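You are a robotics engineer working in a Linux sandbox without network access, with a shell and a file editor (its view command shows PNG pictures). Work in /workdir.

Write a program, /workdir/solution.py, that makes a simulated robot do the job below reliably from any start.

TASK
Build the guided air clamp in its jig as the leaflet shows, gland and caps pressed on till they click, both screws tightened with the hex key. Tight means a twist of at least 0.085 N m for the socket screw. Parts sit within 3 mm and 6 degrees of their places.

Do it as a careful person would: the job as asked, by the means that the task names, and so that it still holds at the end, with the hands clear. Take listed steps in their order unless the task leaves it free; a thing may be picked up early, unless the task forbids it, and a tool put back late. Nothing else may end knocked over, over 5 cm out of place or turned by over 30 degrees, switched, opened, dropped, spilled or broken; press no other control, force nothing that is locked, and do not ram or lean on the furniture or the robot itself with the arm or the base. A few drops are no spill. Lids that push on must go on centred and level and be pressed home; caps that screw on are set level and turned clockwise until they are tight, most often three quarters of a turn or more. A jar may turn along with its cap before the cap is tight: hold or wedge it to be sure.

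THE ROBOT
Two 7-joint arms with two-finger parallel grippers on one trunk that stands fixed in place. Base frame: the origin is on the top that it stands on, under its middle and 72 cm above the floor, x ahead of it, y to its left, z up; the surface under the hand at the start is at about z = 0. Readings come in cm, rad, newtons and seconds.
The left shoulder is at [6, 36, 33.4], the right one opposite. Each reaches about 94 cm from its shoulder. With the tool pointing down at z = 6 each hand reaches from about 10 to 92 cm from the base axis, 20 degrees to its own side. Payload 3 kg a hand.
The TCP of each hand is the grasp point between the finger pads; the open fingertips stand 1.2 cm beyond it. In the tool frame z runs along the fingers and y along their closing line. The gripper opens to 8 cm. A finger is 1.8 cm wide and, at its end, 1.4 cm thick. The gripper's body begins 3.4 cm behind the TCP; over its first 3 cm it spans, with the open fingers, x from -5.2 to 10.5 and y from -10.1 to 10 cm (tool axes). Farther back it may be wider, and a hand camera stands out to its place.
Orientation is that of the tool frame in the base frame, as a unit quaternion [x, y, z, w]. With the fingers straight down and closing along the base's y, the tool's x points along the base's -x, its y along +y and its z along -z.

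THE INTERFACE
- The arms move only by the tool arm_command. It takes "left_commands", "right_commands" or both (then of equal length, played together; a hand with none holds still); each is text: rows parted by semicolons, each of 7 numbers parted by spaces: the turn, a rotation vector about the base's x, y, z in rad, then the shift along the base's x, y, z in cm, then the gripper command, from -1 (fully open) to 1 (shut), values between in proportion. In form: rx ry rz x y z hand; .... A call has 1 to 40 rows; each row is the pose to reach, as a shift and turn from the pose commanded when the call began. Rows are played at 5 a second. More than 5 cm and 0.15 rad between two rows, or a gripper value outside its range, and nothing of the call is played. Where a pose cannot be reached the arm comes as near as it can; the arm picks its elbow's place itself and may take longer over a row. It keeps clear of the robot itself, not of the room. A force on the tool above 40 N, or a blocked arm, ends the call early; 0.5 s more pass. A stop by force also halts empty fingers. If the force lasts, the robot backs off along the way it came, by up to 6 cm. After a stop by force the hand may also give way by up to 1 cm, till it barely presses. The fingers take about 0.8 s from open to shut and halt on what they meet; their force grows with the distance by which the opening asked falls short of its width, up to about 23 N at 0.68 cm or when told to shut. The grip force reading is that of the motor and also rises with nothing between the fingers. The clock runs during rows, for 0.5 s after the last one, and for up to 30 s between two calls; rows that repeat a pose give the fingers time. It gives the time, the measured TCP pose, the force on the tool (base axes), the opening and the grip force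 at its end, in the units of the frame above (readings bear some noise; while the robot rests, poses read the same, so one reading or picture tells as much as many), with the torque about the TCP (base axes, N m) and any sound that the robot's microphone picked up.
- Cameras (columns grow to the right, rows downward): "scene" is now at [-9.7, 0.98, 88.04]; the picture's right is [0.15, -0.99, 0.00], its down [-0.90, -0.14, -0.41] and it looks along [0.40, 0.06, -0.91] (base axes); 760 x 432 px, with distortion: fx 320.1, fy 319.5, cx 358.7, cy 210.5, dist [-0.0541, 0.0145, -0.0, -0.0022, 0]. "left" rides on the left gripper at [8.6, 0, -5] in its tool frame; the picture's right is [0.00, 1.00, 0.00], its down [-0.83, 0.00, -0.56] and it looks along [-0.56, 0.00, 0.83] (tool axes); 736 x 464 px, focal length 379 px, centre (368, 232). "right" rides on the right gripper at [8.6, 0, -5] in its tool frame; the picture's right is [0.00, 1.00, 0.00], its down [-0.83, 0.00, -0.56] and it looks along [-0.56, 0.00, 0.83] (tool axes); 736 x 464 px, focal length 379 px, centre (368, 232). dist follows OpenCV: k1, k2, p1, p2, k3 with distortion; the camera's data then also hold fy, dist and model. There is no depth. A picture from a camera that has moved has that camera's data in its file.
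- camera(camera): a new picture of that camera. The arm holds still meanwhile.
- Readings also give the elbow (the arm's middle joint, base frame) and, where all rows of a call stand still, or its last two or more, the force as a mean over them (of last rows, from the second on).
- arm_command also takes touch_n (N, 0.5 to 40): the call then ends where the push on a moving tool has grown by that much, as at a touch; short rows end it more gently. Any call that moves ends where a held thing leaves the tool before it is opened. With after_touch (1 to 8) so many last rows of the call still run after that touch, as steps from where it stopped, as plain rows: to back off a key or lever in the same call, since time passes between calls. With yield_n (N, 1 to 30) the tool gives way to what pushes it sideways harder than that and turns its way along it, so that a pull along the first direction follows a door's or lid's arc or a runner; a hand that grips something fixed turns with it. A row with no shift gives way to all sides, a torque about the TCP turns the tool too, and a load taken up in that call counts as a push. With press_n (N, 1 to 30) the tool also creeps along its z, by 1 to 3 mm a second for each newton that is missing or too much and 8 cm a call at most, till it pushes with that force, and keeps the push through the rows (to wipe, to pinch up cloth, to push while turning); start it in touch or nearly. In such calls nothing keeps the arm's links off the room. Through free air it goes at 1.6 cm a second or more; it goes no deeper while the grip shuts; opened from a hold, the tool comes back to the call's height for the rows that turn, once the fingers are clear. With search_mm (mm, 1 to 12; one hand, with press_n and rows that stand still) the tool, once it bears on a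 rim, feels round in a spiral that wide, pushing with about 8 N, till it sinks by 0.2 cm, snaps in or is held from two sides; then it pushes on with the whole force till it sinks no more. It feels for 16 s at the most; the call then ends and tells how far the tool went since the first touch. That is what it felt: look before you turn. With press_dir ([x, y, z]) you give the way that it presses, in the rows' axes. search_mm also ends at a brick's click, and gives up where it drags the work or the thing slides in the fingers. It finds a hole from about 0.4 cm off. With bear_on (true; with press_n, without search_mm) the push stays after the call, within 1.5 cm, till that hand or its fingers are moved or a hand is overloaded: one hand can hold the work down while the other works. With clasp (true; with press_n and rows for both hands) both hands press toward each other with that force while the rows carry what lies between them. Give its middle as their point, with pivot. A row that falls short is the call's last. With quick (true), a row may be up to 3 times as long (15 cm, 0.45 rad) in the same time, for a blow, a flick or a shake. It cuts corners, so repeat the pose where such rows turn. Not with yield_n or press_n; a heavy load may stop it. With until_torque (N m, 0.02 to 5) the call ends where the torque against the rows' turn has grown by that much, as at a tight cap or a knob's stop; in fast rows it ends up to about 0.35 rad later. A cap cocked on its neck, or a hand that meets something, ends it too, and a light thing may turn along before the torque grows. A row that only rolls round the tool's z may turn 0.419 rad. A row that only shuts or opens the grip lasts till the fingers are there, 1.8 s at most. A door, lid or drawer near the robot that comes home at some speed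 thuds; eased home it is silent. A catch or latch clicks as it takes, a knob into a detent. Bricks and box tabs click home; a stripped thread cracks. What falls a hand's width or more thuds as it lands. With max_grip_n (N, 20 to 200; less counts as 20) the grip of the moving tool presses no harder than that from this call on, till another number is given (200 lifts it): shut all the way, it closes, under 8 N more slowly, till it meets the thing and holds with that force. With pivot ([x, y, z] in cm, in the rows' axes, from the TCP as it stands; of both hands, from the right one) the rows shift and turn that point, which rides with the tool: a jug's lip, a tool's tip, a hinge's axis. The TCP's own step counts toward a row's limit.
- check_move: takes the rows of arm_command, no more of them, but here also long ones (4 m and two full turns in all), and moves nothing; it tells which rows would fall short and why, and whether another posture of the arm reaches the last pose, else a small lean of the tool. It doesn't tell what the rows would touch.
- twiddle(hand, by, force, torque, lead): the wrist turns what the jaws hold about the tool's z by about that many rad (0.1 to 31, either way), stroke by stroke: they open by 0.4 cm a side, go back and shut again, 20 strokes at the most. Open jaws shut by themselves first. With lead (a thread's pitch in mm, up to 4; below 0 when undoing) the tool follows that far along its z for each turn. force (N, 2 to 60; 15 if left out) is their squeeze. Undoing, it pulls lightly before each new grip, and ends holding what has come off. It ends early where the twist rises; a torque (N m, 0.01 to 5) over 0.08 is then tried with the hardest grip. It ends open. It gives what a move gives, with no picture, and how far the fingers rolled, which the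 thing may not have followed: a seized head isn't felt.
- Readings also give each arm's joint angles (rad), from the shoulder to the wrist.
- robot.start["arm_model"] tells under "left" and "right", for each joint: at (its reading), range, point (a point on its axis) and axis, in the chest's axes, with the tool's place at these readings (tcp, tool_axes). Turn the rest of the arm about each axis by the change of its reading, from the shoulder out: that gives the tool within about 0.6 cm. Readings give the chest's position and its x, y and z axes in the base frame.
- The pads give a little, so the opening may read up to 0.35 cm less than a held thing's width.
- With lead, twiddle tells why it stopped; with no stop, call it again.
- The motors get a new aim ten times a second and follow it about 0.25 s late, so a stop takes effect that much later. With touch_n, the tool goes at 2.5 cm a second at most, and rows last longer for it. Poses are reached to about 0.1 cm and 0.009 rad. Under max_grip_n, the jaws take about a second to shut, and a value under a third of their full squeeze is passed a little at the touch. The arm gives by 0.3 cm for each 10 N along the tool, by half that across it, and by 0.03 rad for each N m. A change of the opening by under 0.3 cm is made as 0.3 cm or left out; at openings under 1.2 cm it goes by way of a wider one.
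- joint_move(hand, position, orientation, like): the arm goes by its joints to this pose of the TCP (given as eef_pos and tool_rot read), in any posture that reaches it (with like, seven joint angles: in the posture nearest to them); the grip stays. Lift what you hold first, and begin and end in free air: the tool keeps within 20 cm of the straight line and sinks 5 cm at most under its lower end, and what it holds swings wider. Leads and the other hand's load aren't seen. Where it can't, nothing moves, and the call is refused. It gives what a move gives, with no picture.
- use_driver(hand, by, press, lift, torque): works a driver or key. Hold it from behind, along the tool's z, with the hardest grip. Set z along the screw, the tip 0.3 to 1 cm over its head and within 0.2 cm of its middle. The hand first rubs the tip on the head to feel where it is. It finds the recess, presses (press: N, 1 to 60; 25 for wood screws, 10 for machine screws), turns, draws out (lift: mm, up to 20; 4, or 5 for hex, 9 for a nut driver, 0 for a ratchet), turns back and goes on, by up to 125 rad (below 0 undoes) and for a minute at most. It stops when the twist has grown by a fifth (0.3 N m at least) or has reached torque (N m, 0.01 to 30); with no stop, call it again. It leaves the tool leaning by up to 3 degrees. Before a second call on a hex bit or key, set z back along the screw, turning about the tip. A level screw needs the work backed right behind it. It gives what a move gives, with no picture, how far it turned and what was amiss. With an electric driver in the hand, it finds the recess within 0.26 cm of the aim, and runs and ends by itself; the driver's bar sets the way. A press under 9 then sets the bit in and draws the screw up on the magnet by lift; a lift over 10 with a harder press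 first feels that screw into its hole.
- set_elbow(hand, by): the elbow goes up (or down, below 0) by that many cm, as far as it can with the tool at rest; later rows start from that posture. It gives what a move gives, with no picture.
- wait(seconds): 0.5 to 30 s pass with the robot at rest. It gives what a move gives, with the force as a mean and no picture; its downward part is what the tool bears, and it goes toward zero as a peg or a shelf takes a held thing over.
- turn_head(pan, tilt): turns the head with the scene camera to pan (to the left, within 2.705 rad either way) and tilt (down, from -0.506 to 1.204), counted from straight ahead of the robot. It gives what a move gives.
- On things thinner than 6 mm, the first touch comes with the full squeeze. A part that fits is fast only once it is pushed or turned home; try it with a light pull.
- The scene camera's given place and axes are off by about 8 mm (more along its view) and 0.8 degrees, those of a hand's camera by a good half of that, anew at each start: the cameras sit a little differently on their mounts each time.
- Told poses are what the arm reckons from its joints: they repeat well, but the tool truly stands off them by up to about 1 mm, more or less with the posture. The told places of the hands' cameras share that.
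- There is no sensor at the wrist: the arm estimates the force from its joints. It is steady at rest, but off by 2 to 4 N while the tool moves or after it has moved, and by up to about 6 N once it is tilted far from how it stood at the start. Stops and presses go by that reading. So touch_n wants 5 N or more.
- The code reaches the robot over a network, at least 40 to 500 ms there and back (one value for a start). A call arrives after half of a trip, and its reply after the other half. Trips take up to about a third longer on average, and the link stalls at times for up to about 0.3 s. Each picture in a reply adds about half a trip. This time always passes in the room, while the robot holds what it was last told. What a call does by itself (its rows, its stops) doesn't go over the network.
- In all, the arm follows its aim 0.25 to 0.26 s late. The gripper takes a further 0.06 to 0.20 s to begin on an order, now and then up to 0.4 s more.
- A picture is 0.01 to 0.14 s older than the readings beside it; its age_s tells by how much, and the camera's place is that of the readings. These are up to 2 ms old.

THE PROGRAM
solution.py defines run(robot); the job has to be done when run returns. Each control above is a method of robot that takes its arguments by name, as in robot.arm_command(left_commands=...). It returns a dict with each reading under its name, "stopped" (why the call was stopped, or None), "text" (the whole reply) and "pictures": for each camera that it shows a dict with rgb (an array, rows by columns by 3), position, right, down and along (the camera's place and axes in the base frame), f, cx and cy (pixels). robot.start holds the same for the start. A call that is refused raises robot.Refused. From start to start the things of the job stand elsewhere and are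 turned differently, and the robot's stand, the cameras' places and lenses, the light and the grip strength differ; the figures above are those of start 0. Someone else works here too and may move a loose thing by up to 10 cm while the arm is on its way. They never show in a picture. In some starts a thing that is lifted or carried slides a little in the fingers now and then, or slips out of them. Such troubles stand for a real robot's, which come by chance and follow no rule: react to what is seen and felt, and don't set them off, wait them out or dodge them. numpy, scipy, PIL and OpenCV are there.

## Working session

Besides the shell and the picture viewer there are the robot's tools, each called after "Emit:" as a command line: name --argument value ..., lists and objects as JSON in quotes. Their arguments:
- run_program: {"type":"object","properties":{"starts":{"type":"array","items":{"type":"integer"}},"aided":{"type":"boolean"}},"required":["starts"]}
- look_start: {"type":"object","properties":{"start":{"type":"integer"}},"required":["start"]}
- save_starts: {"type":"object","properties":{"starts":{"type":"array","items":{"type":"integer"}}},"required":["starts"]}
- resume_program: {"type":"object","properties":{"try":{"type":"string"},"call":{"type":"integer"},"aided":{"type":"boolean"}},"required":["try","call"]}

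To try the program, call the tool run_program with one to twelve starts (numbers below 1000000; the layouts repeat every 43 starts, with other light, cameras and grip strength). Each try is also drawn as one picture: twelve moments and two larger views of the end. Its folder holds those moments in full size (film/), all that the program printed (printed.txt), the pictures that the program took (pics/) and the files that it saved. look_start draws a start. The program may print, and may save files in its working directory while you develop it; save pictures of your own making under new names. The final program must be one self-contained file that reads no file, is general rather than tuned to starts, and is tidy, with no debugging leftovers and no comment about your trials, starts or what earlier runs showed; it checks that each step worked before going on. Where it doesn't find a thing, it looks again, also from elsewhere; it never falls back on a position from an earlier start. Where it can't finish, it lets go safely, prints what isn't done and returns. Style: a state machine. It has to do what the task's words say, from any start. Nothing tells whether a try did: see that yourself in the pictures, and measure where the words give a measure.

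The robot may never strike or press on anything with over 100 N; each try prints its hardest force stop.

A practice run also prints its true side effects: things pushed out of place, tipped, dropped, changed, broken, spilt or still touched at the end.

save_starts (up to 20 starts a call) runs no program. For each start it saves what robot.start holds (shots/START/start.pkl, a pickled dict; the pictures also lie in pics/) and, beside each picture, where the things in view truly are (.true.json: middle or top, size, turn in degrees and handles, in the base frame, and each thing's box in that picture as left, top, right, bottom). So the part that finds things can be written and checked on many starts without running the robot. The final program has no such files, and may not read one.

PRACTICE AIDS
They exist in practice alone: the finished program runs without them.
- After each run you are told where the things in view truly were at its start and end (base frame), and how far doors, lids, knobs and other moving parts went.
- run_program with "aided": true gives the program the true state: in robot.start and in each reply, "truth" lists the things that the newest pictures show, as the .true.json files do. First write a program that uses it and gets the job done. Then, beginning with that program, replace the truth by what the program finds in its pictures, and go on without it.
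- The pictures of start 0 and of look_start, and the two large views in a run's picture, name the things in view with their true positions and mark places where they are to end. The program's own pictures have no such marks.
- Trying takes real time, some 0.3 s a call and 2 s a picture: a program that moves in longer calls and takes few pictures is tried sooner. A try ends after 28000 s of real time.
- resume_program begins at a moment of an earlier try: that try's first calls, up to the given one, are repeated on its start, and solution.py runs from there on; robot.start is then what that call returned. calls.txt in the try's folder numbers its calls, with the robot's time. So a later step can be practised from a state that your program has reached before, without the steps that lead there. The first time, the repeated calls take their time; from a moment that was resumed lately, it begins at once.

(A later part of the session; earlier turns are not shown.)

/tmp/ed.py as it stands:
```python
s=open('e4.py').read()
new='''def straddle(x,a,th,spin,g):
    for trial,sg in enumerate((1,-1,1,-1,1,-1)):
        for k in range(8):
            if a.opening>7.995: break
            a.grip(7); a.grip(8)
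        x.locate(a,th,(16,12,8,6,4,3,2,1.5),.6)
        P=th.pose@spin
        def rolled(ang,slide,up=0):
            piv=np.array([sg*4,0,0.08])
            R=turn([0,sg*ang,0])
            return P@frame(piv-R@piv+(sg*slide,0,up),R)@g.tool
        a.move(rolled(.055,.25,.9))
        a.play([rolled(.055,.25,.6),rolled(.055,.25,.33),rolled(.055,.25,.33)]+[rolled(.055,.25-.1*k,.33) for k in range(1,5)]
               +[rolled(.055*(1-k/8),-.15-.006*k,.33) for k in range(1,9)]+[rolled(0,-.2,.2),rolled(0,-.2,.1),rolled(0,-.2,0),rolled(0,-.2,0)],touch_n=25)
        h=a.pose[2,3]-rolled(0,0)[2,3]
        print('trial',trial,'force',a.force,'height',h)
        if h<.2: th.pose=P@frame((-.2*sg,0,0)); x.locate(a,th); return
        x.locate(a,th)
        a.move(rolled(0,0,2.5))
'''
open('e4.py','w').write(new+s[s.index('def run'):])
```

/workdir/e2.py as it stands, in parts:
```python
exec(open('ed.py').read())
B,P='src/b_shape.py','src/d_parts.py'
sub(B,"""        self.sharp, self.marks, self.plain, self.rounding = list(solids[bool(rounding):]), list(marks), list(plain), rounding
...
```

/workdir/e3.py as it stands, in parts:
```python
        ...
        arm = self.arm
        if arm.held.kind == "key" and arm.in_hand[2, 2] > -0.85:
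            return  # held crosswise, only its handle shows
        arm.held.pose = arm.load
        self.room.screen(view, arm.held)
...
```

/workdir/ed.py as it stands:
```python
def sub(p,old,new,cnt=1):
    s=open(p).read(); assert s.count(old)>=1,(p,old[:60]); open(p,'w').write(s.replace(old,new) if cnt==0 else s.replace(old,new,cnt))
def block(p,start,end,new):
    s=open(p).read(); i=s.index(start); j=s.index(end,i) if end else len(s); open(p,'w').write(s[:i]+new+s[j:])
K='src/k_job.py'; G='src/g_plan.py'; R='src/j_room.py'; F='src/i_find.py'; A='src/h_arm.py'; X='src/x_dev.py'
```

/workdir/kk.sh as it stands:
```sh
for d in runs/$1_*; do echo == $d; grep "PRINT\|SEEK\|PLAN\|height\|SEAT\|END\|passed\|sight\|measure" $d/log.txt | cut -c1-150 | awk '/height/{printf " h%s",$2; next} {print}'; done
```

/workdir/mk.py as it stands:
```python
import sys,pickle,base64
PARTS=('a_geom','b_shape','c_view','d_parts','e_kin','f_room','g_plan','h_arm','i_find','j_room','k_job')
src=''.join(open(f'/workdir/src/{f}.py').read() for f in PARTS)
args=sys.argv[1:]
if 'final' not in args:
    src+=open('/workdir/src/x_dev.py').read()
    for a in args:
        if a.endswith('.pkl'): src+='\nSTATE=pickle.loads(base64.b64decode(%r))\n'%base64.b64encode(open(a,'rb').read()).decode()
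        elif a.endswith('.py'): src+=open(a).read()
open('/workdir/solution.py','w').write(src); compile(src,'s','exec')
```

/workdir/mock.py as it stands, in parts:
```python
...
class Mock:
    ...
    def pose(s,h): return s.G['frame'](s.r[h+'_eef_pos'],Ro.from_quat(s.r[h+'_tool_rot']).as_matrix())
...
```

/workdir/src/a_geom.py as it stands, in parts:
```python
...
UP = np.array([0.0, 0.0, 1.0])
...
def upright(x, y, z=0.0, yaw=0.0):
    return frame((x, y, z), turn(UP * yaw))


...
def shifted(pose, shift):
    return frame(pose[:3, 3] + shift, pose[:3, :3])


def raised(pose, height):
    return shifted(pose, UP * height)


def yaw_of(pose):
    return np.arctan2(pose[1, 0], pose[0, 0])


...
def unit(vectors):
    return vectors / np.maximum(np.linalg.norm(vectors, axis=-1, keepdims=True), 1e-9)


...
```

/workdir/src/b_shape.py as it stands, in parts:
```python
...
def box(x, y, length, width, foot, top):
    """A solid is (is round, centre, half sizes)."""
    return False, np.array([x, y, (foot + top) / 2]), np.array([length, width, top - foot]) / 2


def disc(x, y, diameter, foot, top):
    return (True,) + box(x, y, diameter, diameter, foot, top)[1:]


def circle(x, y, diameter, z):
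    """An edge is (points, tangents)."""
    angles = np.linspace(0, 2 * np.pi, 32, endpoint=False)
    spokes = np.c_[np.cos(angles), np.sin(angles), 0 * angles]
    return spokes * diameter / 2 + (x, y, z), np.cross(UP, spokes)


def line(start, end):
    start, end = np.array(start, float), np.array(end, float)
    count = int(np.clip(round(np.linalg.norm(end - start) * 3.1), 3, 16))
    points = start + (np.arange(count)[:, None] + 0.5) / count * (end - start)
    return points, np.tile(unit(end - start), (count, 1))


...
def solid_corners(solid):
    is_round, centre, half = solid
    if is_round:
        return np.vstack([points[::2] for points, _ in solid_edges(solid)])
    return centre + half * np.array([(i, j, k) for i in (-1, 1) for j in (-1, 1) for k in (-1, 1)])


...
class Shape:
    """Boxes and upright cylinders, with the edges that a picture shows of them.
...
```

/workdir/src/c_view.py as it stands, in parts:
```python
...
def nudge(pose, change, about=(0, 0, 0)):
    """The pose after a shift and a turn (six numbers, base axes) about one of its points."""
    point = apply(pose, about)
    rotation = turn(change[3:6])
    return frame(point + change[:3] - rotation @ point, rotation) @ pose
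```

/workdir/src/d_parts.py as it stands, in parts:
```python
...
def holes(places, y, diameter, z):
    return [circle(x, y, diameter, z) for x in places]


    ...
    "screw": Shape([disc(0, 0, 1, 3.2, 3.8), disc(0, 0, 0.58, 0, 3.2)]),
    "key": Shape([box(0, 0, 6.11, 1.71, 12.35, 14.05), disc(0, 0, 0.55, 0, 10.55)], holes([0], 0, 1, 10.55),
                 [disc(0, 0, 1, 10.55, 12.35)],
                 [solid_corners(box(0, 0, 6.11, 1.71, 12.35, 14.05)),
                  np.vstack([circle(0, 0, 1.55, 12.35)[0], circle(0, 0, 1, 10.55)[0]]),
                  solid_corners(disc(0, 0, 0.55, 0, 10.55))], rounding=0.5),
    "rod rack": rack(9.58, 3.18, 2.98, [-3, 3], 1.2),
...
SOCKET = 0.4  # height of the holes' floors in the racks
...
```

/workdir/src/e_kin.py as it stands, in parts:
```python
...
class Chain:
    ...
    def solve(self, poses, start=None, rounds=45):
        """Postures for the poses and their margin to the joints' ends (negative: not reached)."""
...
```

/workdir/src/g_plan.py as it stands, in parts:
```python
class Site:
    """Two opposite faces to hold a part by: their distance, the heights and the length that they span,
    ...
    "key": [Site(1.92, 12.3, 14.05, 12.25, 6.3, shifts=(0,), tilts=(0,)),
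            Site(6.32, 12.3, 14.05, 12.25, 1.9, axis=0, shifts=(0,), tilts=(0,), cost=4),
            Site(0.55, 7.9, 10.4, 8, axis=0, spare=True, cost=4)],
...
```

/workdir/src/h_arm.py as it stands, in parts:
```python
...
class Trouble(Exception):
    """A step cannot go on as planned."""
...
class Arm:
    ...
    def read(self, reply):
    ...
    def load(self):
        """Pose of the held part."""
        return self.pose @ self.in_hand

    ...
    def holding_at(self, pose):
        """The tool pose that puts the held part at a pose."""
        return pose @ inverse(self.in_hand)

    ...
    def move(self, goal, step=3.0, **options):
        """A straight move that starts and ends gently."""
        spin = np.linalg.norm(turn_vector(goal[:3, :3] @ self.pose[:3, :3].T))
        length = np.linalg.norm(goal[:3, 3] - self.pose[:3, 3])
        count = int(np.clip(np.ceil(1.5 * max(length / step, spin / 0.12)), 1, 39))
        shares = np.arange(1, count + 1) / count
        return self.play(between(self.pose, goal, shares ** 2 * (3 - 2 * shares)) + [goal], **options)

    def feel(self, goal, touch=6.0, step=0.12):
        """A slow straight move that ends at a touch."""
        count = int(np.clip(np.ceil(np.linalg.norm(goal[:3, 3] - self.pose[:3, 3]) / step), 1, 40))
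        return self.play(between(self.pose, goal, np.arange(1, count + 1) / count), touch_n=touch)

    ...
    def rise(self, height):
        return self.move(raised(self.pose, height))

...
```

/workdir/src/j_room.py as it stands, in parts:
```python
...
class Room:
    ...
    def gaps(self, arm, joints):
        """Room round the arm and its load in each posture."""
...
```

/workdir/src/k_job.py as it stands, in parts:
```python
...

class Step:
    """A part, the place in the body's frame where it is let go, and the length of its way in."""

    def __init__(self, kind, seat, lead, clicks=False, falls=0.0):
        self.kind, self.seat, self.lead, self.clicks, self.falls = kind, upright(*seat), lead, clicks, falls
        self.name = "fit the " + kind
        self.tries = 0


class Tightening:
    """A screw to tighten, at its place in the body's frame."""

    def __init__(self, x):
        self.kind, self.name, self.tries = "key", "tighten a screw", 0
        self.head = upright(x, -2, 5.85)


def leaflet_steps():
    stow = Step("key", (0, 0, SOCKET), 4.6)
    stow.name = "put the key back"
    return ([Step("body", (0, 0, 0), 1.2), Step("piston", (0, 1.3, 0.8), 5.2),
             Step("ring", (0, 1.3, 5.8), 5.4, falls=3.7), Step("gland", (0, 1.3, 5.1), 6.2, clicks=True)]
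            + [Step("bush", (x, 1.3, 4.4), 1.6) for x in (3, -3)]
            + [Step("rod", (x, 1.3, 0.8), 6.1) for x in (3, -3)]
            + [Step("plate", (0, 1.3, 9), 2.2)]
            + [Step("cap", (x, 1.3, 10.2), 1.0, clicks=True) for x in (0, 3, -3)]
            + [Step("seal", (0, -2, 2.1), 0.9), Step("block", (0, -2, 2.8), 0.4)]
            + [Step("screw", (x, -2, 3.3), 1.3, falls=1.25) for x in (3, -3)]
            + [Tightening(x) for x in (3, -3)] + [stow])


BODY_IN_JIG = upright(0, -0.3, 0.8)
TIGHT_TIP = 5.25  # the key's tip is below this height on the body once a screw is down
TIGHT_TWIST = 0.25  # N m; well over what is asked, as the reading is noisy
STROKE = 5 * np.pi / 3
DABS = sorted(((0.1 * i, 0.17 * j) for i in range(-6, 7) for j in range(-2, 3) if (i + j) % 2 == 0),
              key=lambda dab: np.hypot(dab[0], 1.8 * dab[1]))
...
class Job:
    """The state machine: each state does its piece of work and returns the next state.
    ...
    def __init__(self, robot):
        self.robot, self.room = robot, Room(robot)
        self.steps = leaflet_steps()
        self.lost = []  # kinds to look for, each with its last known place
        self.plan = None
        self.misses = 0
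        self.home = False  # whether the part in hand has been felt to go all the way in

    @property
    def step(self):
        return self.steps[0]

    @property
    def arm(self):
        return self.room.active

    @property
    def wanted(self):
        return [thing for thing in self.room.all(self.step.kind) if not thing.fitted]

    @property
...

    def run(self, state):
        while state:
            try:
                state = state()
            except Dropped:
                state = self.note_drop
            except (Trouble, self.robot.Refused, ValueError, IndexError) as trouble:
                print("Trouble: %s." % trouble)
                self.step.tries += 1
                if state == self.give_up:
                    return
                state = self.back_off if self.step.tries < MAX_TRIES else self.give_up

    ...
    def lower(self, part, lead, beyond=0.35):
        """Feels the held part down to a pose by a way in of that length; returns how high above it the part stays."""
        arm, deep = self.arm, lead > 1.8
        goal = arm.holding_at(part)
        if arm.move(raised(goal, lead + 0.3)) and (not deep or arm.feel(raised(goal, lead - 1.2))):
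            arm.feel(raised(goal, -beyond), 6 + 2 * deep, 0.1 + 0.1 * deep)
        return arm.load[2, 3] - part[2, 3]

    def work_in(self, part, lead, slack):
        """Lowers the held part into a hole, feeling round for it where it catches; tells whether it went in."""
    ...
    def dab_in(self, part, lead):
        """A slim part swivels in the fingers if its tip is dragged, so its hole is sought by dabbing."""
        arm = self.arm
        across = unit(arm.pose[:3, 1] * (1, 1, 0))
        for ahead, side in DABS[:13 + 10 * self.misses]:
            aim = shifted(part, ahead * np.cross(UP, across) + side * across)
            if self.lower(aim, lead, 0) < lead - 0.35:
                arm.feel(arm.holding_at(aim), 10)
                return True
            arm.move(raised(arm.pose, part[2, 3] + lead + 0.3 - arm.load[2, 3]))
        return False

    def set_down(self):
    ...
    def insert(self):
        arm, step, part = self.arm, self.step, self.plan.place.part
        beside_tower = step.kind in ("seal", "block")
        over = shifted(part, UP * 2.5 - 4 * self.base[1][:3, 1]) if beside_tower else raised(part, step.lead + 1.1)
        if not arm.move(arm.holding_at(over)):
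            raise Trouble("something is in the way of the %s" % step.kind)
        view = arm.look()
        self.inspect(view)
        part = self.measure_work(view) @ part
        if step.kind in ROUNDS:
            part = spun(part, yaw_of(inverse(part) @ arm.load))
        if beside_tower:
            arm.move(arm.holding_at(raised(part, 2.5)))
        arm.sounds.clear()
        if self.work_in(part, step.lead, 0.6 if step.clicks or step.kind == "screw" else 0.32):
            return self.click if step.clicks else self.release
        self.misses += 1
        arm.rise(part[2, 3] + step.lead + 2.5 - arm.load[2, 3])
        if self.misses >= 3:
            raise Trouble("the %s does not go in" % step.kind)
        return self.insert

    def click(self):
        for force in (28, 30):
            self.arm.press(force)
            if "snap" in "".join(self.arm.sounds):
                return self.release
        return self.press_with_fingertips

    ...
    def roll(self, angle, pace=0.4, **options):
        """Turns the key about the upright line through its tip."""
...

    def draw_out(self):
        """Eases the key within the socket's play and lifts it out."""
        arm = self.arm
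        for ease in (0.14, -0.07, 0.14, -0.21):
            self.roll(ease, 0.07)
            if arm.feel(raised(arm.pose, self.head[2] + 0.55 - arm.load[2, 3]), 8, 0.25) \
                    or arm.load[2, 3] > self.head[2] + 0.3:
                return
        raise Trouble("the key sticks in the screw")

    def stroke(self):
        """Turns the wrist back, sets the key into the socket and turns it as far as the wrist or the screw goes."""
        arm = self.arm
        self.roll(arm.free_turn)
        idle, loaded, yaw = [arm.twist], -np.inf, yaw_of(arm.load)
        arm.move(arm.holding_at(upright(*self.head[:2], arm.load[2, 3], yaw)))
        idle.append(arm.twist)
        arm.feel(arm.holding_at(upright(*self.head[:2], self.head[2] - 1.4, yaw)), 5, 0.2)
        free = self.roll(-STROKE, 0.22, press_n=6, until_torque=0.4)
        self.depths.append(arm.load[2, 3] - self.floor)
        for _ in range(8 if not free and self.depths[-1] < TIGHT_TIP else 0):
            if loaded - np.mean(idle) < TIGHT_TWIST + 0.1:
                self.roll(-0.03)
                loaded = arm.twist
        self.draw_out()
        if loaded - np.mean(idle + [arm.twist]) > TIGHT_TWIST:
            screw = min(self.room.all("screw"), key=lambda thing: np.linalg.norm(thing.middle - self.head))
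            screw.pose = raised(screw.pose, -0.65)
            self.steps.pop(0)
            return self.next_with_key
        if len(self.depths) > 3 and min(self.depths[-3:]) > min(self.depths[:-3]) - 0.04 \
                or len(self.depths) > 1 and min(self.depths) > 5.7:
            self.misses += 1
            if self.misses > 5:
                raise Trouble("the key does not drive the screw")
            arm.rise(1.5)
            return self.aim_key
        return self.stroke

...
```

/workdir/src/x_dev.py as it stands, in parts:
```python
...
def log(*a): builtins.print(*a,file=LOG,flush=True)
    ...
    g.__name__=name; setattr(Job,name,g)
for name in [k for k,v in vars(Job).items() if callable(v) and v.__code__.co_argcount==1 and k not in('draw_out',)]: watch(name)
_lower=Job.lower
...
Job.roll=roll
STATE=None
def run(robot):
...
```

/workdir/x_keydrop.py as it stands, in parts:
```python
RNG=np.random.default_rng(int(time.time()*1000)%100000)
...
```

```bash
cd /workdir && cat > e4.py <<'E'
exec(open('ed.py').read())
P='src/d_parts.py'
sub(P,"""Shape([box(0, 0, 6.11, 1.71, 12.35, 14.05), disc(0, 0, 0.55, 0, 10.55)], holes([0], 0, 1, 10.55),
                 [disc(0, 0, 1, 10.55, 12.35)],
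                 [solid_corners(box(0, 0, 6.11, 1.71, 12.35, 14.05)),
                  np.vstack([circle(0, 0, 1.55, 12.35)[0], circle(0, 0, 1, 10.55)[0]]),
                  solid_corners(disc(0, 0, 0.55, 0, 10.55))], rounding=0.5),""","""Shape([box(0, 0, 6.14, 1.74, 12.13, 14.07), disc(0, 0, 0.55, 0, 10.55)], holes([0], 0, 1, 10.55),
                 [disc(0, 0, 1, 10.55, 12.13)],
                 [solid_corners(box(0, 0, 6.14, 1.74, 12.13, 14.07)),
                  np.vstack([circle(0, 0, 1.5, 12.13)[0], circle(0, 0, 1, 10.55)[0]]),
                  solid_corners(disc(0, 0, 0.55, 0, 10.55))], rounding=0.45),""")
sub(G,"Site(6.32, 12.3, 14.05, 12.25, 1.9,","Site(6.32, 12.15, 14.05, 12.25, 1.9,")
block(K,"class Step:","class Tightening",'''class Step:
    """A part, the place in the body's frame where it is let go, the length of its way in, how far short of that
    place it may stop, and how far it falls from there."""

    def __init__(self, kind, seat, lead, slack=0.32, falls=0.0):
        self.kind, self.seat, self.lead, self.slack, self.falls = kind, upright(*seat), lead, slack, falls
        self.clicks = kind in ("gland", "cap")
        self.name = "put the key back" if kind == "key" else "fit the " + kind
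        self.tries = 0


''')
block(K,"def leaflet_steps():","BODY_IN_JIG =",'''def leaflet_steps():
    return ([Step("body", (0, 0, 0), 1.2), Step("piston", (0, 1.3, 0.8), 5.2),
             Step("ring", (0, 1.3, 5.8), 5.4, falls=3.7), Step("gland", (0, 1.3, 5.1), 6.2, 0.6)]
            + [Step("bush", (x, 1.3, 4.4), 1.6) for x in (3, -3)]
            + [Step("rod", (x, 1.3, 0.8), 6.1) for x in (3, -3)]
            + [Step("plate", (0, 1.3, 9), 2.2)]
            + [Step("cap", (x, 1.3, 10.2), 1.0, 0.6) for x in (0, 3, -3)]
            + [Step("seal", (0, -2, 2.1), 0.9), Step("block", (0, -2, 2.8), 0.4)]
            + [Step("screw", (x, -2, 3.3), 1.3, 0.6, falls=1.25) for x in (3, -3)]
            + [Tightening(x) for x in (3, -3)] + [Step("key", (0, 0, SOCKET), 4.6, 1.0)])


''')
sub(K,"""self.work_in(part, step.lead, 0.6 if step.clicks or step.kind == "screw" else 0.32)""","self.work_in(part, step.lead, step.slack)")
sub(K,"""        across = unit(arm.pose[:3, 1] * (1, 1, 0))
        for ahead, side in DABS[:13 + 10 * self.misses]:
            aim = shifted(part, ahead * np.cross(UP, across) + side * across)
            if self.lower(aim, lead, 0) < lead - 0.35:
                arm.feel(arm.holding_at(aim), 10)
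                return True
            arm.move(raised(arm.pose, part[2, 3] + lead + 0.3 - arm.load[2, 3]))
        return False
""","""        across, top = unit(arm.pose[:3, 1] * (1, 1, 0)), lead
        for ahead, side in DABS[:13 + 10 * self.misses]:
            aim = shifted(part, ahead * np.cross(UP, across) + side * across)
            height = self.lower(aim, top, 0)
            if height < lead - 0.35:
                arm.feel(arm.holding_at(aim), 10)
                return True
            top = max(lead, min(height, lead + 0.6))
            arm.rise(top + 0.3 - height)
        return False
""")
sub(K,"""        if arm.held.kind == "key" and arm.in_hand[2, 2] > -0.85:
            return  # held crosswise, only its handle shows
""","""        if self.key_crosswise:
            return  # only its handle shows
""")
sub(K,"""    def run(self, state):""","""    @property
    def key_crosswise(self):
        return self.arm.held.kind == "key" and self.arm.in_hand[2, 2] > -0.85

    def run(self, state):""")
sub(K,"""        arm.sounds.clear()
        if self.work_in""","""        if self.key_crosswise:
            self.straighten_key(part)
        arm.sounds.clear()
        if self.work_in""")
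sub(K,"""    def click(self):""","""    def straighten_key(self, part):
        \"\"\"A key held by its handle's ends swivels unseen; the holder's two sides push its tip back in line.\"\"\"
        def beside(offset, height):
            return arm.holding_at(shifted(part, holder.pose[:3, 1] * side * offset + UP * height))

        arm, (holder, _) = self.arm, self.base
        for side, wall in ((1, 1.3), (-1, 1.86)):
            offsets = np.array([4.8, 3.8, 2.8])
            joints = arm.chain.solve([beside(offset, 3.8) for offset in offsets], arm.joints, 12)[0]
            for start in offsets[self.room.gaps(arm, joints) > 0.2][:1]:
                for offset, height in ((start, 5.6), (start, 3.8), (wall, 3.8), (wall + 0.8, 3.8), (wall + 0.8, 5.6)):
                    arm.move(beside(offset, height), touch_n=12)

    def click(self):""")
block(K,"    def draw_out(self):","        if loaded - np.mean(idle + [arm.twist])",'''    def draw_out(self):
        """Eases the key within the socket's play and lifts it out; returns what the twist reads without a load."""
        arm = self.arm
        for ease in (0.14, -0.07, 0.14, -0.21):
            self.roll(ease, 0.07)
            eased = arm.twist
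            if arm.feel(raised(arm.pose, self.head[2] + 0.55 - arm.load[2, 3]), 8, 0.25) \\
                    or arm.load[2, 3] > self.head[2] + 0.3:
                return (eased + arm.twist) / 2
        raise Trouble("the key sticks in the screw")

    def wind_up(self):
        """Turns on in small steps till the twist has clearly risen; returns the twist."""
        twists = [self.arm.twist]
        while len(twists) < 9 and twists[-1] - min(twists) < TIGHT_TWIST + 0.1:
            self.roll(-0.03)
            twists.append(self.arm.twist)
        return twists[-1]

    def stroke(self):
        """Turns the wrist back, sets the key into the socket and turns it as far as the wrist or the screw goes."""
        arm = self.arm
        self.roll(arm.free_turn)
        yaw = yaw_of(arm.load)
        arm.move(arm.holding_at(upright(*self.head[:2], arm.load[2, 3], yaw)))
        arm.feel(arm.holding_at(upright(*self.head[:2], self.head[2] - 1.4, yaw)), 5, 0.2)
        free = self.roll(-STROKE, 0.22, press_n=6, until_torque=0.4)
        self.depths.append(arm.load[2, 3] - self.floor)
        loaded = self.wind_up() if not free and self.depths[-1] < TIGHT_TIP else -np.inf
''')
sub(K,"        if loaded - np.mean(idle + [arm.twist]) > TIGHT_TWIST:","        if loaded - self.draw_out() > TIGHT_TWIST:")
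sub(X,"k not in('draw_out',)","k not in('draw_out','wind_up')")
sub(X,"STATE=None","""_draw=Job.draw_out
def draw(job):
    r=_draw(job); log(f'      lifted T {job.arm.twist} base {r:.2f}'); return r
Job.draw_out=draw
STATE=None""")
E
python e4.py && python mk.py && cat x_k1.py x_keydrop.py; for d in runs/059_* runs/060_*; do echo $d $(ls $d | grep '^s0' | tr '\n' ' '); grep "PLAN key\|choose call" $d/log.txt | cut -c1-130; done
```

```text
_choose=Job.choose
def _c(job):
    if not hasattr(job,'once'):
        job.once=True; job.steps=[leaflet_steps()[-1]]; return job.lose(job.room.all('key'))
    if job.steps and job.step.tries>2: raise SystemExit
    return _choose(job)
Job.choose=_c
RNG=np.random.default_rng(int(time.time()*1000)%100000)
_survey=Job.survey
def survey(job):
    n=_survey(job); job.steps=[leaflet_steps()[-1] for _ in range(3)]; return n
survey.__name__='survey'; Job.survey=survey
_lift=Job.lift
def lift(job):
    arm=job.arm; thing=arm.held
    if thing.kind=='key' and thing.standing and not hasattr(job.step,'dropped'):
        job.step.dropped=True; full=job.plan.pick.hover[2,3]-arm.pose[2,3]
        arm.rise(full); d=(job.room.all('jig')[0].middle+np.r_[RNG.uniform(-14,0),RNG.uniform(-12,12),0]-arm.load[:3,3])*(1,1,0)*RNG.uniform(.3,1); arm.move(shifted(arm.pose,d)); arm.rise(-RNG.uniform(0,8))
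        log('PRINT DROP',thing.kind,arm.load[:3,3])
        arm.held=None; arm.grip(min(8,arm.opening+1.2)); arm.grip(arm.width); arm.held=thing
        raise Dropped('test')
    return _lift(job)
lift.__name__='lift'; Job.lift=lift
runs/059_start27 s0052.pkl s0074.pkl s0093.pkl s0163.pkl s0185.pkl s0206.pkl s0229.pkl s0251.pkl s0296.pkl s0323.pkl s0490.pkl s0656.pkl s0822.pkl s0849.pkl
choose call 52 t=100 key
   PLAN key left seat c0.4 tilt 0 from [ 43.95 -26.98   7.42] grip [ 0.   -0.   13.45] w 1.92
choose call 74 t=170 key
   PLAN key left aside [28.98 40.    0.27] c7.5 tilt 0 from [38.02 -4.05  0.65] grip [-0.03  2.17 13.31] w 6.32
choose call 93 t=217 key
   PLAN key left seat c5.2 tilt -20 from [35.61 39.99  0.64] grip [-0.    0.55 13.21] w 6.32
choose call 163 t=339 key
   PLAN key left seat c0.5 tilt 0 from [ 43.96 -27.03   7.4 ] grip [-0.   -0.   13.45] w 1.92
choose call 185 t=379 key
   PLAN key left aside [49.92 28.49  0.27] c4.2 tilt 25 from [ 30.48 -20.73   0.65] grip [0.   0.79 9.2 ] w 0.55
choose call 206 t=437 key
   PLAN key left seat c5.0 tilt -20 from [56.05 31.99  0.66] grip [ 0.    0.55 13.2 ] w 6.32
choose call 229 t=492 key
   PLAN key left seat c0.5 tilt 0 from [ 43.96 -27.03   7.4 ] grip [-0.   -0.   13.45] w 1.92
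choose call 251 t=530 key
   PLAN key right seat c10.5 tilt -20 from [29.46 -9.34  0.65] grip [ 0.01  0.88 13.94] w 6.32
   PLAN key left seat c13.2! tilt -30 from [29.46 -9.34  0.65] grip [ 0.    0.59 13.22] w 6.32
choose call 296 t=643 key
   PLAN key right aside [ 50.49 -35.92   0.27] c6.3 tilt 65 from [ 51.08 -27.19   7.98] grip [0.   1.04 8.71] w 0.55
choose call 323 t=722 key
   PLAN key right seat c6.0 tilt -30 from [ 53.97 -42.06   0.65] grip [ 0.    0.59 13.21] w 6.32
choose call 490 t=977 key
   PLAN key right seat c6.0 tilt -30 from [ 54.05 -41.9    0.67] grip [-0.    0.59 13.21] w 6.32
choose call 656 t=1228 key
   PLAN key right seat c6.0 tilt -30 from [ 53.93 -41.82   0.68] grip [ 0.    0.59 13.21] w 6.32
choose call 822 t=1479 key
   PLAN key right seat c6.0 tilt -30 from [ 53.84 -41.67   0.7 ] grip [ 0.   0.6 13.2] w 6.32
choose call 849 t=1536 
runs/059_start28 s0052.pkl s0074.pkl s0086.pkl s0105.pkl s0180.pkl s0202.pkl s0221.pkl s0245.pkl s0267.pkl s0288.pkl s0321.pkl s0349.pkl
choose call 52 t=86 key
   PLAN key left seat c0.4 tilt 0 from [ 38.87 -21.98   7.42] grip [-0.   -0.   13.45] w 1.92
choose call 74 t=152 key
   PLAN key left aside [ 17.92 -18.49   0.27] c4.8 tilt 25 from [21.4  -6.99  0.65] grip [0.   0.78 9.2 ] w 0.55
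choose call 86 t=173 key
   PLAN key left aside [ 17.92 -18.49   0.27] c4.8 tilt 25 from [21.4  -6.99  0.65] grip [0.   0.78 9.2 ] w 0.55
choose call 105 t=219 key
   PLAN key left seat c5.0 tilt -20 from [ 24.   -22.15   0.72] grip [-0.    0.53 13.24] w 6.32
choose call 180 t=332 key
   PLAN key left seat c0.5 tilt 0 from [ 38.9  -21.98   7.41] grip [-0.   -0.   13.45] w 1.92
choose call 202 t=364 key
   PLAN key left aside [ 20.49 -28.08   0.27] c8.3 tilt 40 from [ 6.72 -8.01  0.65] grip [ 0.    1.32 14.32] w 6.32
choose call 221 t=414 key
   PLAN key left seat c7.0 tilt -20 from [ 23.9  -22.08   0.62] grip [ 0.    0.69 12.85] w 6.32
choose call 245 t=464 key
   PLAN key left seat c0.5 tilt 0 from [ 38.9  -21.98   7.41] grip [-0.   -0.   13.45] w 1.92
choose call 267 t=500 key
   PLAN key right aside [ 32.08 -25.51   0.27] c6.8 tilt 45 from [21.8   6.14  0.65] grip [ 0.01  1.38 13.63] w 6.32
choose call 288 t=552 key
   PLAN key right aside [ 26.   -29.02   0.27] c11.4? tilt 30 from [21.79  6.13  0.65] grip [ 0.01  1.44 12.93] w 6.32
   PLAN key right aside [ 19.92 -18.49   0.27] c11.6? tilt 30 from [21.79  6.13  0.65] grip [ 0.01  1.44 12.93] w 6.32
   PLAN key right aside [ 18.98 -22.     0.27] c12.2? tilt 25 from [21.79  6.13  0.65] grip [ 0.01  1.45 12.58] w 6.32
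   PLAN key right aside [ 26.   -29.02   0.27] c12.4? tilt -25 from [21.79  6.13  0.65] grip [ 0.01  1.45 12.58] w 6.32
   PLAN key right aside [ 29.51 -28.08   0.27] c12.4? tilt 30 from [21.79  6.13  0.65] grip [ 0.01  1.44 12.93] w 6.32
   PLAN key right aside [ 29.51 -28.08   0.27] c13.7? tilt -30 from [21.79  6.13  0.65] grip [ 0.01  1.47 12.59] w 6.32
   PLAN key right aside [ 32.08 -25.51   0.27] c13.7? tilt 30 from [21.79  6.13  0.65] grip [ 0.01  1.44 12.93] w 6.32
choose call 321 t=663 key
   PLAN key left seat c6.7 tilt -20 from [ 26.38 -22.17   0.67] grip [ 0.    0.62 12.17] w 6.32
choose call 349 t=727 
runs/059_start31 s0052.pkl s0074.pkl s0093.pkl s0121.pkl s0147.pkl s0169.pkl s0189.pkl s0208.pkl s0378.pkl s0548.pkl
choose call 52 t=102 key
   PLAN key left seat c0.4 tilt 0 from [ 44.01 -26.94   7.42] grip [ 0.   -0.   13.45] w 1.92
choose call 74 t=173 key
   PLAN key left aside [60.08 41.51  0.27] c4.6 tilt 25 from [30.99 -0.13  2.92] grip [-0.    0.98 12.91] w 6.32
choose call 93 t=227 key
   PLAN key right seat c5.7 tilt -20 from [54.12 38.08  0.64] grip [-0.    0.53 13.21] w 6.32
choose call 121 t=297 key
   PLAN key left seat c0.5 tilt 0 from [ 44.05 -26.99   7.41] grip [-0.    0.   13.45] w 1.92
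choose call 147 t=351 key
   PLAN key right aside [ 29.92 -43.51   0.27] c8.0 tilt 40 from [22.72 -6.43  0.65] grip [ 0.    1.45 12.21] w 6.32
choose call 169 t=412 key
choose call 189 t=485 key
   PLAN key left aside [61.02 38.    0.27] c7.2 tilt 40 from [23.04 -6.51  0.67] grip [ 0.01  1.4  14.23] w 6.32
choose call 208 t=542 key
   PLAN key left seat c7.2 tilt -20 from [54.   38.06  0.65] grip [-0.    0.53 13.21] w 6.32
choose call 378 t=817 key
   PLAN key left seat c7.2 tilt -20 from [53.98 38.06  0.68] grip [-0.    0.53 13.21] w 6.32
choose call 548 t=1091 key
   PLAN key left seat c7.2 tilt -20 from [54.08 38.    0.67] grip [-0.    0.53 13.21] w 6.32
runs/060_start31 s0009.pkl s0035.pkl
choose call 9 t=553 key
   PLAN key left seat c7.3 tilt -20 from [54.05 38.09  1.01] grip [-0.    0.54 13.18] w 6.32
choose call 35 t=612 
```

```bash
cd /workdir && cat x_keydrop.py > x_keydrop2.py && cat >> x_keydrop2.py <<'E'
_insert=Job.insert
def insert(job):
    arm=job.arm
    if job.key_crosswise and job.misses==0:
        a=RNG.choice([-0.13,0,0.13]); log('   FAKE swivel',a)
        arm.in_hand=nudge(arm.in_hand,np.r_[0,0,0,0,a,0],(0,0,13.1))
    return _insert(job)
insert.__name__='insert'; Job.insert=insert
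_choose2=Job.choose
def choose2(job):
    if job.steps and job.step.tries>5: raise SystemExit
    return _choose2(job)
choose2.__name__='choose'; Job.choose=choose2
E
python mk.py x_keydrop2.py
```

```text
(no output)
```

Emit:
run_program --starts '[27,28,31,93]' --aided true

```text
start 27: the program ran to its end; ended at 945 s after 403 calls; force stops 0; side effects: none; picture: runs/064_start27/film.png
truly, at the start (base frame, cm): cylinder body middle [32.8, 17.3, 3.0], turned -77.0 degrees; piston middle [18.0, 19.0, 5.2], turned -76.0 degrees; bumper ring middle [38.4, 27.3, 0.5], turned 109.0 degrees; guide bush middle [49.5, 14.4, 1.3], turned 143.0 degrees; guide rod middle [44.0, 25.5, 5.6], turned -90.0 degrees; guide bush middle [17.7, 12.6, 1.3], turned 172.0 degrees; guide rod middle [44.0, 19.5, 5.6], turned -90.0 degrees; push plate middle [21.3, -20.5, 0.6], turned 81.0 degrees; seal plate middle [49.4, -27.1, 0.4], turned -93.0 degrees; port block middle [9.6, -11.1, 1.5], turned 142.0 degrees; rod gland middle [16.5, -1.5, 0.9], turned 62.0 degrees; lock cap middle [26.8, -14.8, 0.8], turned 44.0 degrees; lock cap middle [48.9, -7.7, 0.8], turned -163.0 degrees; lock cap middle [50.3, 7.6, 0.8], turned 174.0 degrees; tee handle hex key middle [44.0, -27.0, 7.5], turned -90.0 degrees; leaflet middle [64.0, -1.8, 13.3], turned -94.0 degrees
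truly, at the end (base frame, cm): cylinder body middle [32.8, 17.3, 3.0], turned -77.0 degrees; piston middle [18.0, 19.0, 5.2], turned -76.0 degrees; bumper ring middle [38.4, 27.3, 0.5], turned 109.0 degrees; guide bush middle [49.5, 14.4, 1.3], turned 143.0 degrees; guide rod middle [44.0, 25.5, 5.6], turned -90.0 degrees; guide bush middle [16.5, 17.1, 1.3], turned -145.0 degrees; guide rod middle [44.0, 19.5, 5.6], turned -90.0 degrees; push plate middle [21.3, -20.5, 0.6], turned 81.0 degrees; seal plate middle [49.5, -27.0, 0.4], turned -93.0 degrees; port block middle [9.6, -11.1, 1.5], turned 142.0 degrees; rod gland middle [16.5, -1.5, 0.9], turned 62.0 degrees; lock cap middle [26.8, -14.8, 0.8], turned 44.0 degrees; lock cap middle [48.9, -7.7, 0.8], turned -163.0 degrees; lock cap middle [50.3, 7.6, 0.8], turned 174.0 degrees; tee handle hex key middle [45.0, -31.4, 7.4], turned -128.0 degrees; leaflet middle [64.0, -1.8, 13.3], turned -94.0 degrees
The key slipped out of the fingers.
The key slipped out of the fingers.

start 28: the program ran to its end; ended at 596 s after 297 calls; force stops 0; side effects: none; picture: runs/064_start28/film.png
truly, at the start (base frame, cm): cylinder body middle [17.1, 21.8, 3.0], turned -110.0 degrees; piston middle [32.8, 17.0, 5.2], turned -114.0 degrees; bumper ring middle [22.7, 7.0, 0.5], turned 113.0 degrees; guide bush middle [28.1, 17.5, 1.3], turned 118.0 degrees; guide rod middle [39.0, 30.5, 5.6], turned -90.0 degrees; guide bush middle [33.0, -5.6, 1.3], turned 4.0 degrees; guide rod middle [39.0, 24.5, 5.6], turned -90.0 degrees; push plate middle [13.7, 1.1, 0.6], turned -14.0 degrees; seal plate middle [46.1, 3.6, 0.4], turned -101.0 degrees; port block middle [10.0, -13.3, 1.5], turned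 103.0 degrees; rod gland middle [30.5, 38.2, 0.9], turned -88.0 degrees; lock cap middle [24.3, -10.1, 0.8], turned 174.0 degrees; lock cap middle [15.9, -5.1, 0.8], turned -27.0 degrees; lock cap middle [25.1, -36.3, 0.8], turned -18.0 degrees; leaflet middle [60.6, 4.4, 13.3], turned -88.0 degrees; tee handle hex key middle [39.0, -22.0, 7.5], turned -90.0 degrees
truly, at the end (base frame, cm): cylinder body middle [17.1, 21.8, 3.0], turned -110.0 degrees; piston middle [32.8, 17.0, 5.2], turned -114.0 degrees; bumper ring middle [22.7, 7.0, 0.5], turned 113.0 degrees; guide bush middle [28.1, 17.5, 1.3], turned 118.0 degrees; guide rod middle [39.0, 30.5, 5.6], turned -90.0 degrees; guide bush middle [33.0, -5.5, 1.3], turned 4.0 degrees; guide rod middle [39.0, 24.5, 5.6], turned -90.0 degrees; push plate middle [13.5, 1.2, 0.6], turned -14.0 degrees; seal plate middle [46.1, 3.6, 0.4], turned -101.0 degrees; port block middle [10.0, -13.3, 1.5], turned 103.0 degrees; rod gland middle [30.5, 38.2, 0.9], turned -88.0 degrees; lock cap middle [24.3, -10.1, 0.8], turned 174.0 degrees; lock cap middle [14.5, -5.0, 0.8], turned -48.0 degrees; lock cap middle [25.1, -36.3, 0.8], turned -18.0 degrees; socket screw middle [36.2, -16.0, 0.4], turned -147.0 degrees; socket screw middle [45.9, -15.4, 1.9], turned 130.0 degrees
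The key slipped out of the fingers.
The key slipped out of the fingers.
The key slipped out of the fingers.
The clamp is built, both screws are tight and the key is back in its holder.

start 31: the program ran to its end; ended at 338 s after 166 calls; force stops 0; side effects: none; picture: runs/064_start31/film.png
truly, at the start (base frame, cm): cylinder body middle [17.8, 11.3, 3.0], turned 114.0 degrees; piston middle [34.8, 31.2, 5.2], turned -92.0 degrees; bumper ring middle [41.8, 34.0, 0.5], turned 164.0 degrees; guide bush middle [18.1, 23.6, 1.3], turned 37.0 degrees; guide rod middle [44.0, 25.5, 5.6], turned -90.0 degrees; guide bush middle [50.6, 5.0, 1.3], turned -78.0 degrees; guide rod middle [44.0, 19.5, 5.6], turned -90.0 degrees; push plate middle [34.6, 12.1, 0.6], turned 76.0 degrees; seal plate middle [33.2, -15.4, 0.4], turned 141.0 degrees; port block middle [27.7, -27.1, 1.5], turned -44.0 degrees; rod gland middle [15.0, -6.1, 0.9], turned -105.0 degrees; lock cap middle [19.7, 0.1, 0.8], turned 29.0 degrees; lock cap middle [24.6, 0.7, 0.8], turned 121.0 degrees; lock cap middle [24.5, -4.0, 0.8], turned -85.0 degrees; socket screw middle [25.6, -12.1, 1.9], turned -54.0 degrees; tee handle hex key middle [44.0, -27.0, 7.5], turned -90.0 degrees
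truly, at the end (base frame, cm): cylinder body middle [17.8, 11.3, 3.0], turned 114.0 degrees; piston middle [34.8, 31.2, 5.2], turned -92.0 degrees; bumper ring middle [41.8, 34.0, 0.5], turned 164.0 degrees; guide bush middle [18.1, 23.6, 1.3], turned 37.0 degrees; guide rod middle [44.0, 25.5, 5.6], turned -90.0 degrees; guide bush middle [50.6, 5.0, 1.3], turned -78.0 degrees; guide rod middle [44.0, 19.5, 5.6], turned -90.0 degrees; push plate middle [34.6, 12.1, 0.6], turned 76.0 degrees; seal plate middle [33.2, -15.4, 0.4], turned 141.0 degrees; port block middle [27.7, -27.1, 1.5], turned -44.0 degrees; rod gland middle [15.0, -6.1, 0.9], turned -105.0 degrees; lock cap middle [19.7, 0.1, 0.8], turned 29.0 degrees; lock cap middle [24.6, 0.7, 0.8], turned 121.0 degrees; lock cap middle [24.5, -4.0, 0.8], turned -85.0 degrees; socket screw middle [20.3, -12.7, 0.4], turned -98.0 degrees; leaflet middle [64.1, 4.2, 13.3], turned -92.0 degrees
The key slipped out of the fingers.
Not done: put the key back, put the key back, put the key back.

start 93: the program ran to its end; ended at 931 s after 372 calls; force stops 1, the hardest at 40 N; side effects: none; picture: runs/064_start93/film.png
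truly, at the start (base frame, cm): cylinder body middle [36.2, 21.1, 3.0], turned -75.0 degrees; piston middle [26.8, 28.5, 5.2], turned -105.0 degrees; bumper ring middle [27.5, 33.8, 0.5], turned 118.0 degrees; guide bush middle [16.1, 17.9, 1.3], turned -136.0 degrees; guide rod middle [44.0, 25.5, 5.6], turned -90.0 degrees; guide bush middle [50.5, 10.2, 1.3], turned -106.0 degrees; guide rod middle [44.0, 19.5, 5.6], turned -90.0 degrees; push plate middle [21.6, 2.3, 0.6], turned -26.0 degrees; seal plate middle [30.1, -10.5, 0.4], turned 157.0 degrees; port block middle [39.1, -41.9, 1.5], turned -32.0 degrees; rod gland middle [28.5, 23.6, 0.9], turned -172.0 degrees; lock cap middle [41.3, 6.7, 0.8], turned 46.0 degrees; lock cap middle [41.1, 0.5, 0.8], turned 33.0 degrees; lock cap middle [48.9, -19.6, 0.8], turned -57.0 degrees; socket screw middle [40.1, -20.0, 1.9], turned 72.0 degrees; socket screw middle [14.0, -20.0, 1.9], turned 144.0 degrees
truly, at the end (base frame, cm): cylinder body middle [36.2, 21.1, 3.0], turned -75.0 degrees; piston middle [26.8, 28.5, 5.2], turned -105.0 degrees; bumper ring middle [27.5, 33.8, 0.5], turned 118.0 degrees; guide bush middle [16.1, 17.9, 1.3], turned -136.0 degrees; guide rod middle [44.0, 25.5, 5.6], turned -90.0 degrees; guide bush middle [50.5, 10.2, 1.3], turned -106.0 degrees; guide rod middle [44.0, 19.5, 5.6], turned -90.0 degrees; push plate middle [21.6, 2.3, 0.6], turned -26.0 degrees; seal plate middle [30.1, -10.5, 0.4], turned 157.0 degrees; port block middle [39.1, -41.9, 1.5], turned -32.0 degrees; rod gland middle [28.5, 23.6, 0.9], turned -172.0 degrees; lock cap middle [41.3, 6.7, 0.8], turned 46.0 degrees; lock cap middle [41.1, 0.5, 0.8], turned 33.0 degrees; lock cap middle [48.9, -19.6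, 0.8], turned -57.0 degrees; socket screw middle [40.1, -20.0, 1.9], turned 72.0 degrees; socket screw middle [14.0, -20.0, 1.9], turned 144.0 degrees
The key slipped out of the fingers.
The key slipped out of the fingers.
The key slipped out of the fingers.
```

```bash
cd /workdir && for s in 27 28 31 93; do echo == $s; grep "PRINT\|SEEK\|PLAN\|height\|SEAT\|END\|FAKE\|touch_=12\|force on the tool is\|choose call" runs/064_start$s/log.txt | cut -c1-150 | awk '/height/{printf " h%s",$2; next} /choose/{printf " c%s",$3; next} {print}' | grep -v "w 1.92$\|slipped" | sed 's/array//; s/  */ /g' | cut -c1-200; done
```

```text
== 27
PRINT DROP key [37.28 -7.06 15.79]
 SEEK key [37.27 -7.06 7.04] -> (([ 37.17, -29.37, 7.14]), 'tilt', 180, '') v26
 c74 PLAN key right aside [ 42.09 -43.52 1. ] c8.4 tilt -50 from [ 37.17 -29.37 7.14] grip [-0. -1.05 8.19] w 0.55
 h-0.40 c98 PLAN key left seat c6.7 tilt -20 from [ 36.05 -40.1 1.02] grip [-0. -0.54 13.1 ] w 6.32
 PLAN key left seat c22.6!? tilt 40 from [ 36.05 -40.1 1.02] grip [-0. -0.6 12.05] w 6.32
 PLAN key right aside [ 48.09 -47.52 1. ] c4.6 tilt 25 from [ 36.05 -40.1 1.02] grip [-0. -0.57 9.15] w 0.55
 h-0.01 c135 PLAN key left seat c5.7 tilt -20 from [ 41.96 -44.04 1.01] grip [-0. -0.54 13.1 ] w 6.32
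 FAKE swivel 0.13
 h4.62 h4.63 h4.61 h4.61 h4.65 h4.63 h4.60 h4.61 h0.19 SEAT key None v38
 SEAT key -0.04 v39
PRINT DROP key [25.34 4.86 15.25]
 SEEK key [25.34 4.86 7.04] -> (([-1.48, 10.47, 0.99]), 'tilt', 90, 'TRUE [-1.4, 10.5, 1.0] tilt 90 yaw 113.0') v44
 c229 PLAN key right seat c13.8! tilt 40 from [-1.48 10.47 0.99] grip [-0. 0.6 12.75] w 6.32
 FAKE swivel 0.13
 h4.51 h3.55 SEAT key None v48
 SEAT key None v49
 SEEK key [ 43.93 -27.04 7.39] -> (([ 43.6 , -29.72, 6.6 ]), 'tilt', 147, 'TRUE [43.6, -29.7, 6.5] tilt 147 yaw -99.0') v53
 c275 PLAN key right aside [ 39.52 -33.91 1. ] c7.2 tilt -20 from [ 43.6 -29.72 6.6 ] grip [-0. 0.8 12.5] w 6.32
 h0.03 c294 PLAN key right seat c6.5 tilt 40 from [ 36.05 -40.06 1.03] grip [ 0. 0.6 13.1] w 6.32
 FAKE swivel 0.13
 h4.54 h3.64 SEAT key None v61
 SEAT key None v62
 SEEK key [ 43.93 -27.04 7.39] -> (([ 46.33, -29.73, 7.56]), 'tilt', 169, 'TRUE [46.3, -29.9, 7.6] tilt 168 yaw 41.0') v66
 c333 PLAN key right aside [ 40.48 -35.91 1. ] c6.1 tilt 65 from [ 46.33 -29.73 7.56] grip [0.05 0.76 8.85] w 0.55
 h0.18 c352 PLAN key right seat c5.2 tilt 40 from [ 43.99 -41.78 1.02] grip [-0. 0.6 13.1] w 6.32
 FAKE swivel 0.13
 h4.55 h2.57 SEAT key None v74
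 SEAT key None v75
 SEEK key [ 43.93 -27.04 7.39] -> (([ 44.97, -31.43, 7.47]), 'tilt', 172, 'TRUE [45.0, -31.4, 7.4] tilt 172 yaw -128.0') v79
END 944.4
== 28
PRINT DROP key [15.99 -6.65 11.66]
 SEEK key [16. -6.65 7.04] -> (([ 6.71, -18.06, 0.98]), 'tilt', 90, '') v26
 c76 PLAN key right aside [ 19.91 -25.52 1. ] c15.4! tilt 30 from [ 6.71 -18.06 0.98] grip [0. 0.6 9.15] w 0.55
 h-0.04 c101 PLAN key left seat c7.4 tilt -20 from [ 25.93 -21.94 1. ] grip [-0. 0.94 12.05] w 6.32
 FAKE swivel 0.13
 h0.08 SEAT key -0.03 v34
PRINT DROP key [ 31.34 -11.59 12.64]
 SEEK key [ 31.34 -11.59 7.04] -> (([ 36.7 , -10.03, 3.13]), 'tilt', 90, '') v40
 c158 PLAN key right seat c4.4 tilt 20 from [ 36.7 -10.03 3.13] grip [ 0. 0.54 13.1 ] w 6.32
 FAKE swivel -0.13
 h4.50 h4.52 h0.03 SEAT key -0.07 v44
PRINT DROP key [29.96 -8.01 17.71]
 SEEK key [29.96 -8.01 7.04] -> (([20.62, -9.1 , 0.98]), 'tilt', 90, 'TRUE [20.7, -9.0, 1.0] tilt 90 yaw 2.0') v50
 c227 PLAN key left aside [ 24. -29.04 1. ] c4.2 tilt 15 from [20.62 -9.1 0.98] grip [0. 0.51 9.15] w 0.55
 SEEK cap [15.85 -5.1 0.75] -> (([14.41, -5.04, 0.75]), 'tilt', 0, 'TRUE [14.5, -5.0, 0.8] tilt 0 yaw -48.0') v55
 SEEK screw [ 35.67 -14.17 1.89] -> (([ 36.18, -16.01, 0.4 ]), 'tilt', 87, 'TRUE [36.2, -16.0, 0.4] tilt 86 yaw -147.0') v62
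 c253 PLAN key right seat c6.0 tilt 30 from [20.62 -9.1 0.98] grip [ 0. 0.99 12.75] w 6.32
 FAKE swivel 0.13
 h4.66 h4.65 h0.06 SEAT key -0.08 v66
 c296PRINT The clamp is built, both screws are tight and the key is back in its holder.
END 595.6
== 31
PRINT DROP key [34.86 7.9 10.94]
 SEEK key [34.85 7.9 7.04] -> None v65
 c165PRINT Not done: put the key back, put the key back, put the key back.
END 337.7
== 93
PRINT DROP key [35.25 -6.03 11.75]
 SEEK key [35.25 -6.03 7.04] -> (([ 34.24, -36.63, 0.99]), 'tilt', 90, '') v26
 c72 PLAN key left aside [ 22.48 -28.09 1. ] c4.5 tilt 0 from [ 34.24 -36.63 0.99] grip [-0. 0.31 9.15] w 0.55
 h-0.07 c91 PLAN key right seat c6.2 tilt 30 from [ 26.06 -21.97 1.02] grip [-0. 0.99 13.11] w 6.32
 FAKE swivel 0.0
 h4.47 h4.49 h4.49 h4.50 h4.49 h4.48 h4.48 h4.48 h4.50 h4.49 h4.50 h0.05 SEAT key -0.11 v34
PRINT DROP key [33.29 -6.66 12.15]
 SEEK key [33.29 -6.66 7.04] -> (([21.92, 6.67, 7.79]), 'tilt', 163, '') v40
 c180 PLAN key left aside [41.52 46.09 1. ] c20.1! tilt 60 from [21.92 6.67 7.79] grip [-0.25 -0.72 12.28] w 6.32
 h0.10 c199 PLAN key right seat c6.3 tilt 20 from [38.16 40.04 1. ] grip [-0. -0.54 13.45] w 6.32
 FAKE swivel -0.13
 h4.50 h4.50 h-0.02 SEAT key -0.11 v48
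PRINT DROP key [ 36.06 -16.65 17.27]
 SEEK key [ 36.06 -16.64 7.04] -> (([50.31, -2.76, 0.97]), 'tilt', 90, '') v56
 c268 PLAN key right aside [49.35 -2.79 0.96] c0.0 tilt 0 from [50.31 -2.76 0.97] grip [-0. 2.17 13.1 ] w 0
 SEEK key [50.31 -2.76 0.97] -> (([50.36, -9.05, 0.97]), 'tilt', 90, '') v62
 c294 PLAN key right aside [49.4 4.91 0.98] c0.0 tilt 0 from [50.36 -9.05 0.97] grip [ 0. 2.17 13.1 ] w 0
 SEEK key [50.36 -9.05 0.97] -> (([50.53, -8.56, 0.98]), 'tilt', 90, '') v67
 c311 PLAN key right aside [49.58 5.41 0.98] c0.0 tilt 0 from [50.53 -8.56 0.98] grip [-0. 2.17 13.1 ] w 0
 SEEK key [50.53 -8.56 0.98] -> (([50.53, -2. , 0.98]), 'tilt', 90, '') v72
 c330 PLAN key right aside [49.58 -2.03 0.96] c0.0 tilt 0 from [50.53 -2. 0.98] grip [-0. 2.17 13.1 ] w 0
 SEEK key [50.53 -2. 0.98] -> (([50.55, -8.83, 0.97]), 'tilt', 90, '') v79
 c353 PLAN key right aside [49.56 5.13 0.98] c0.0 tilt 0 from [50.55 -8.83 0.97] grip [-0. 2.17 13.1 ] w 0
 SEEK key [50.55 -8.83 0.97] -> (([50.75, -2.59, 0.98]), 'tilt', 90, '') v84
END 930.9
```

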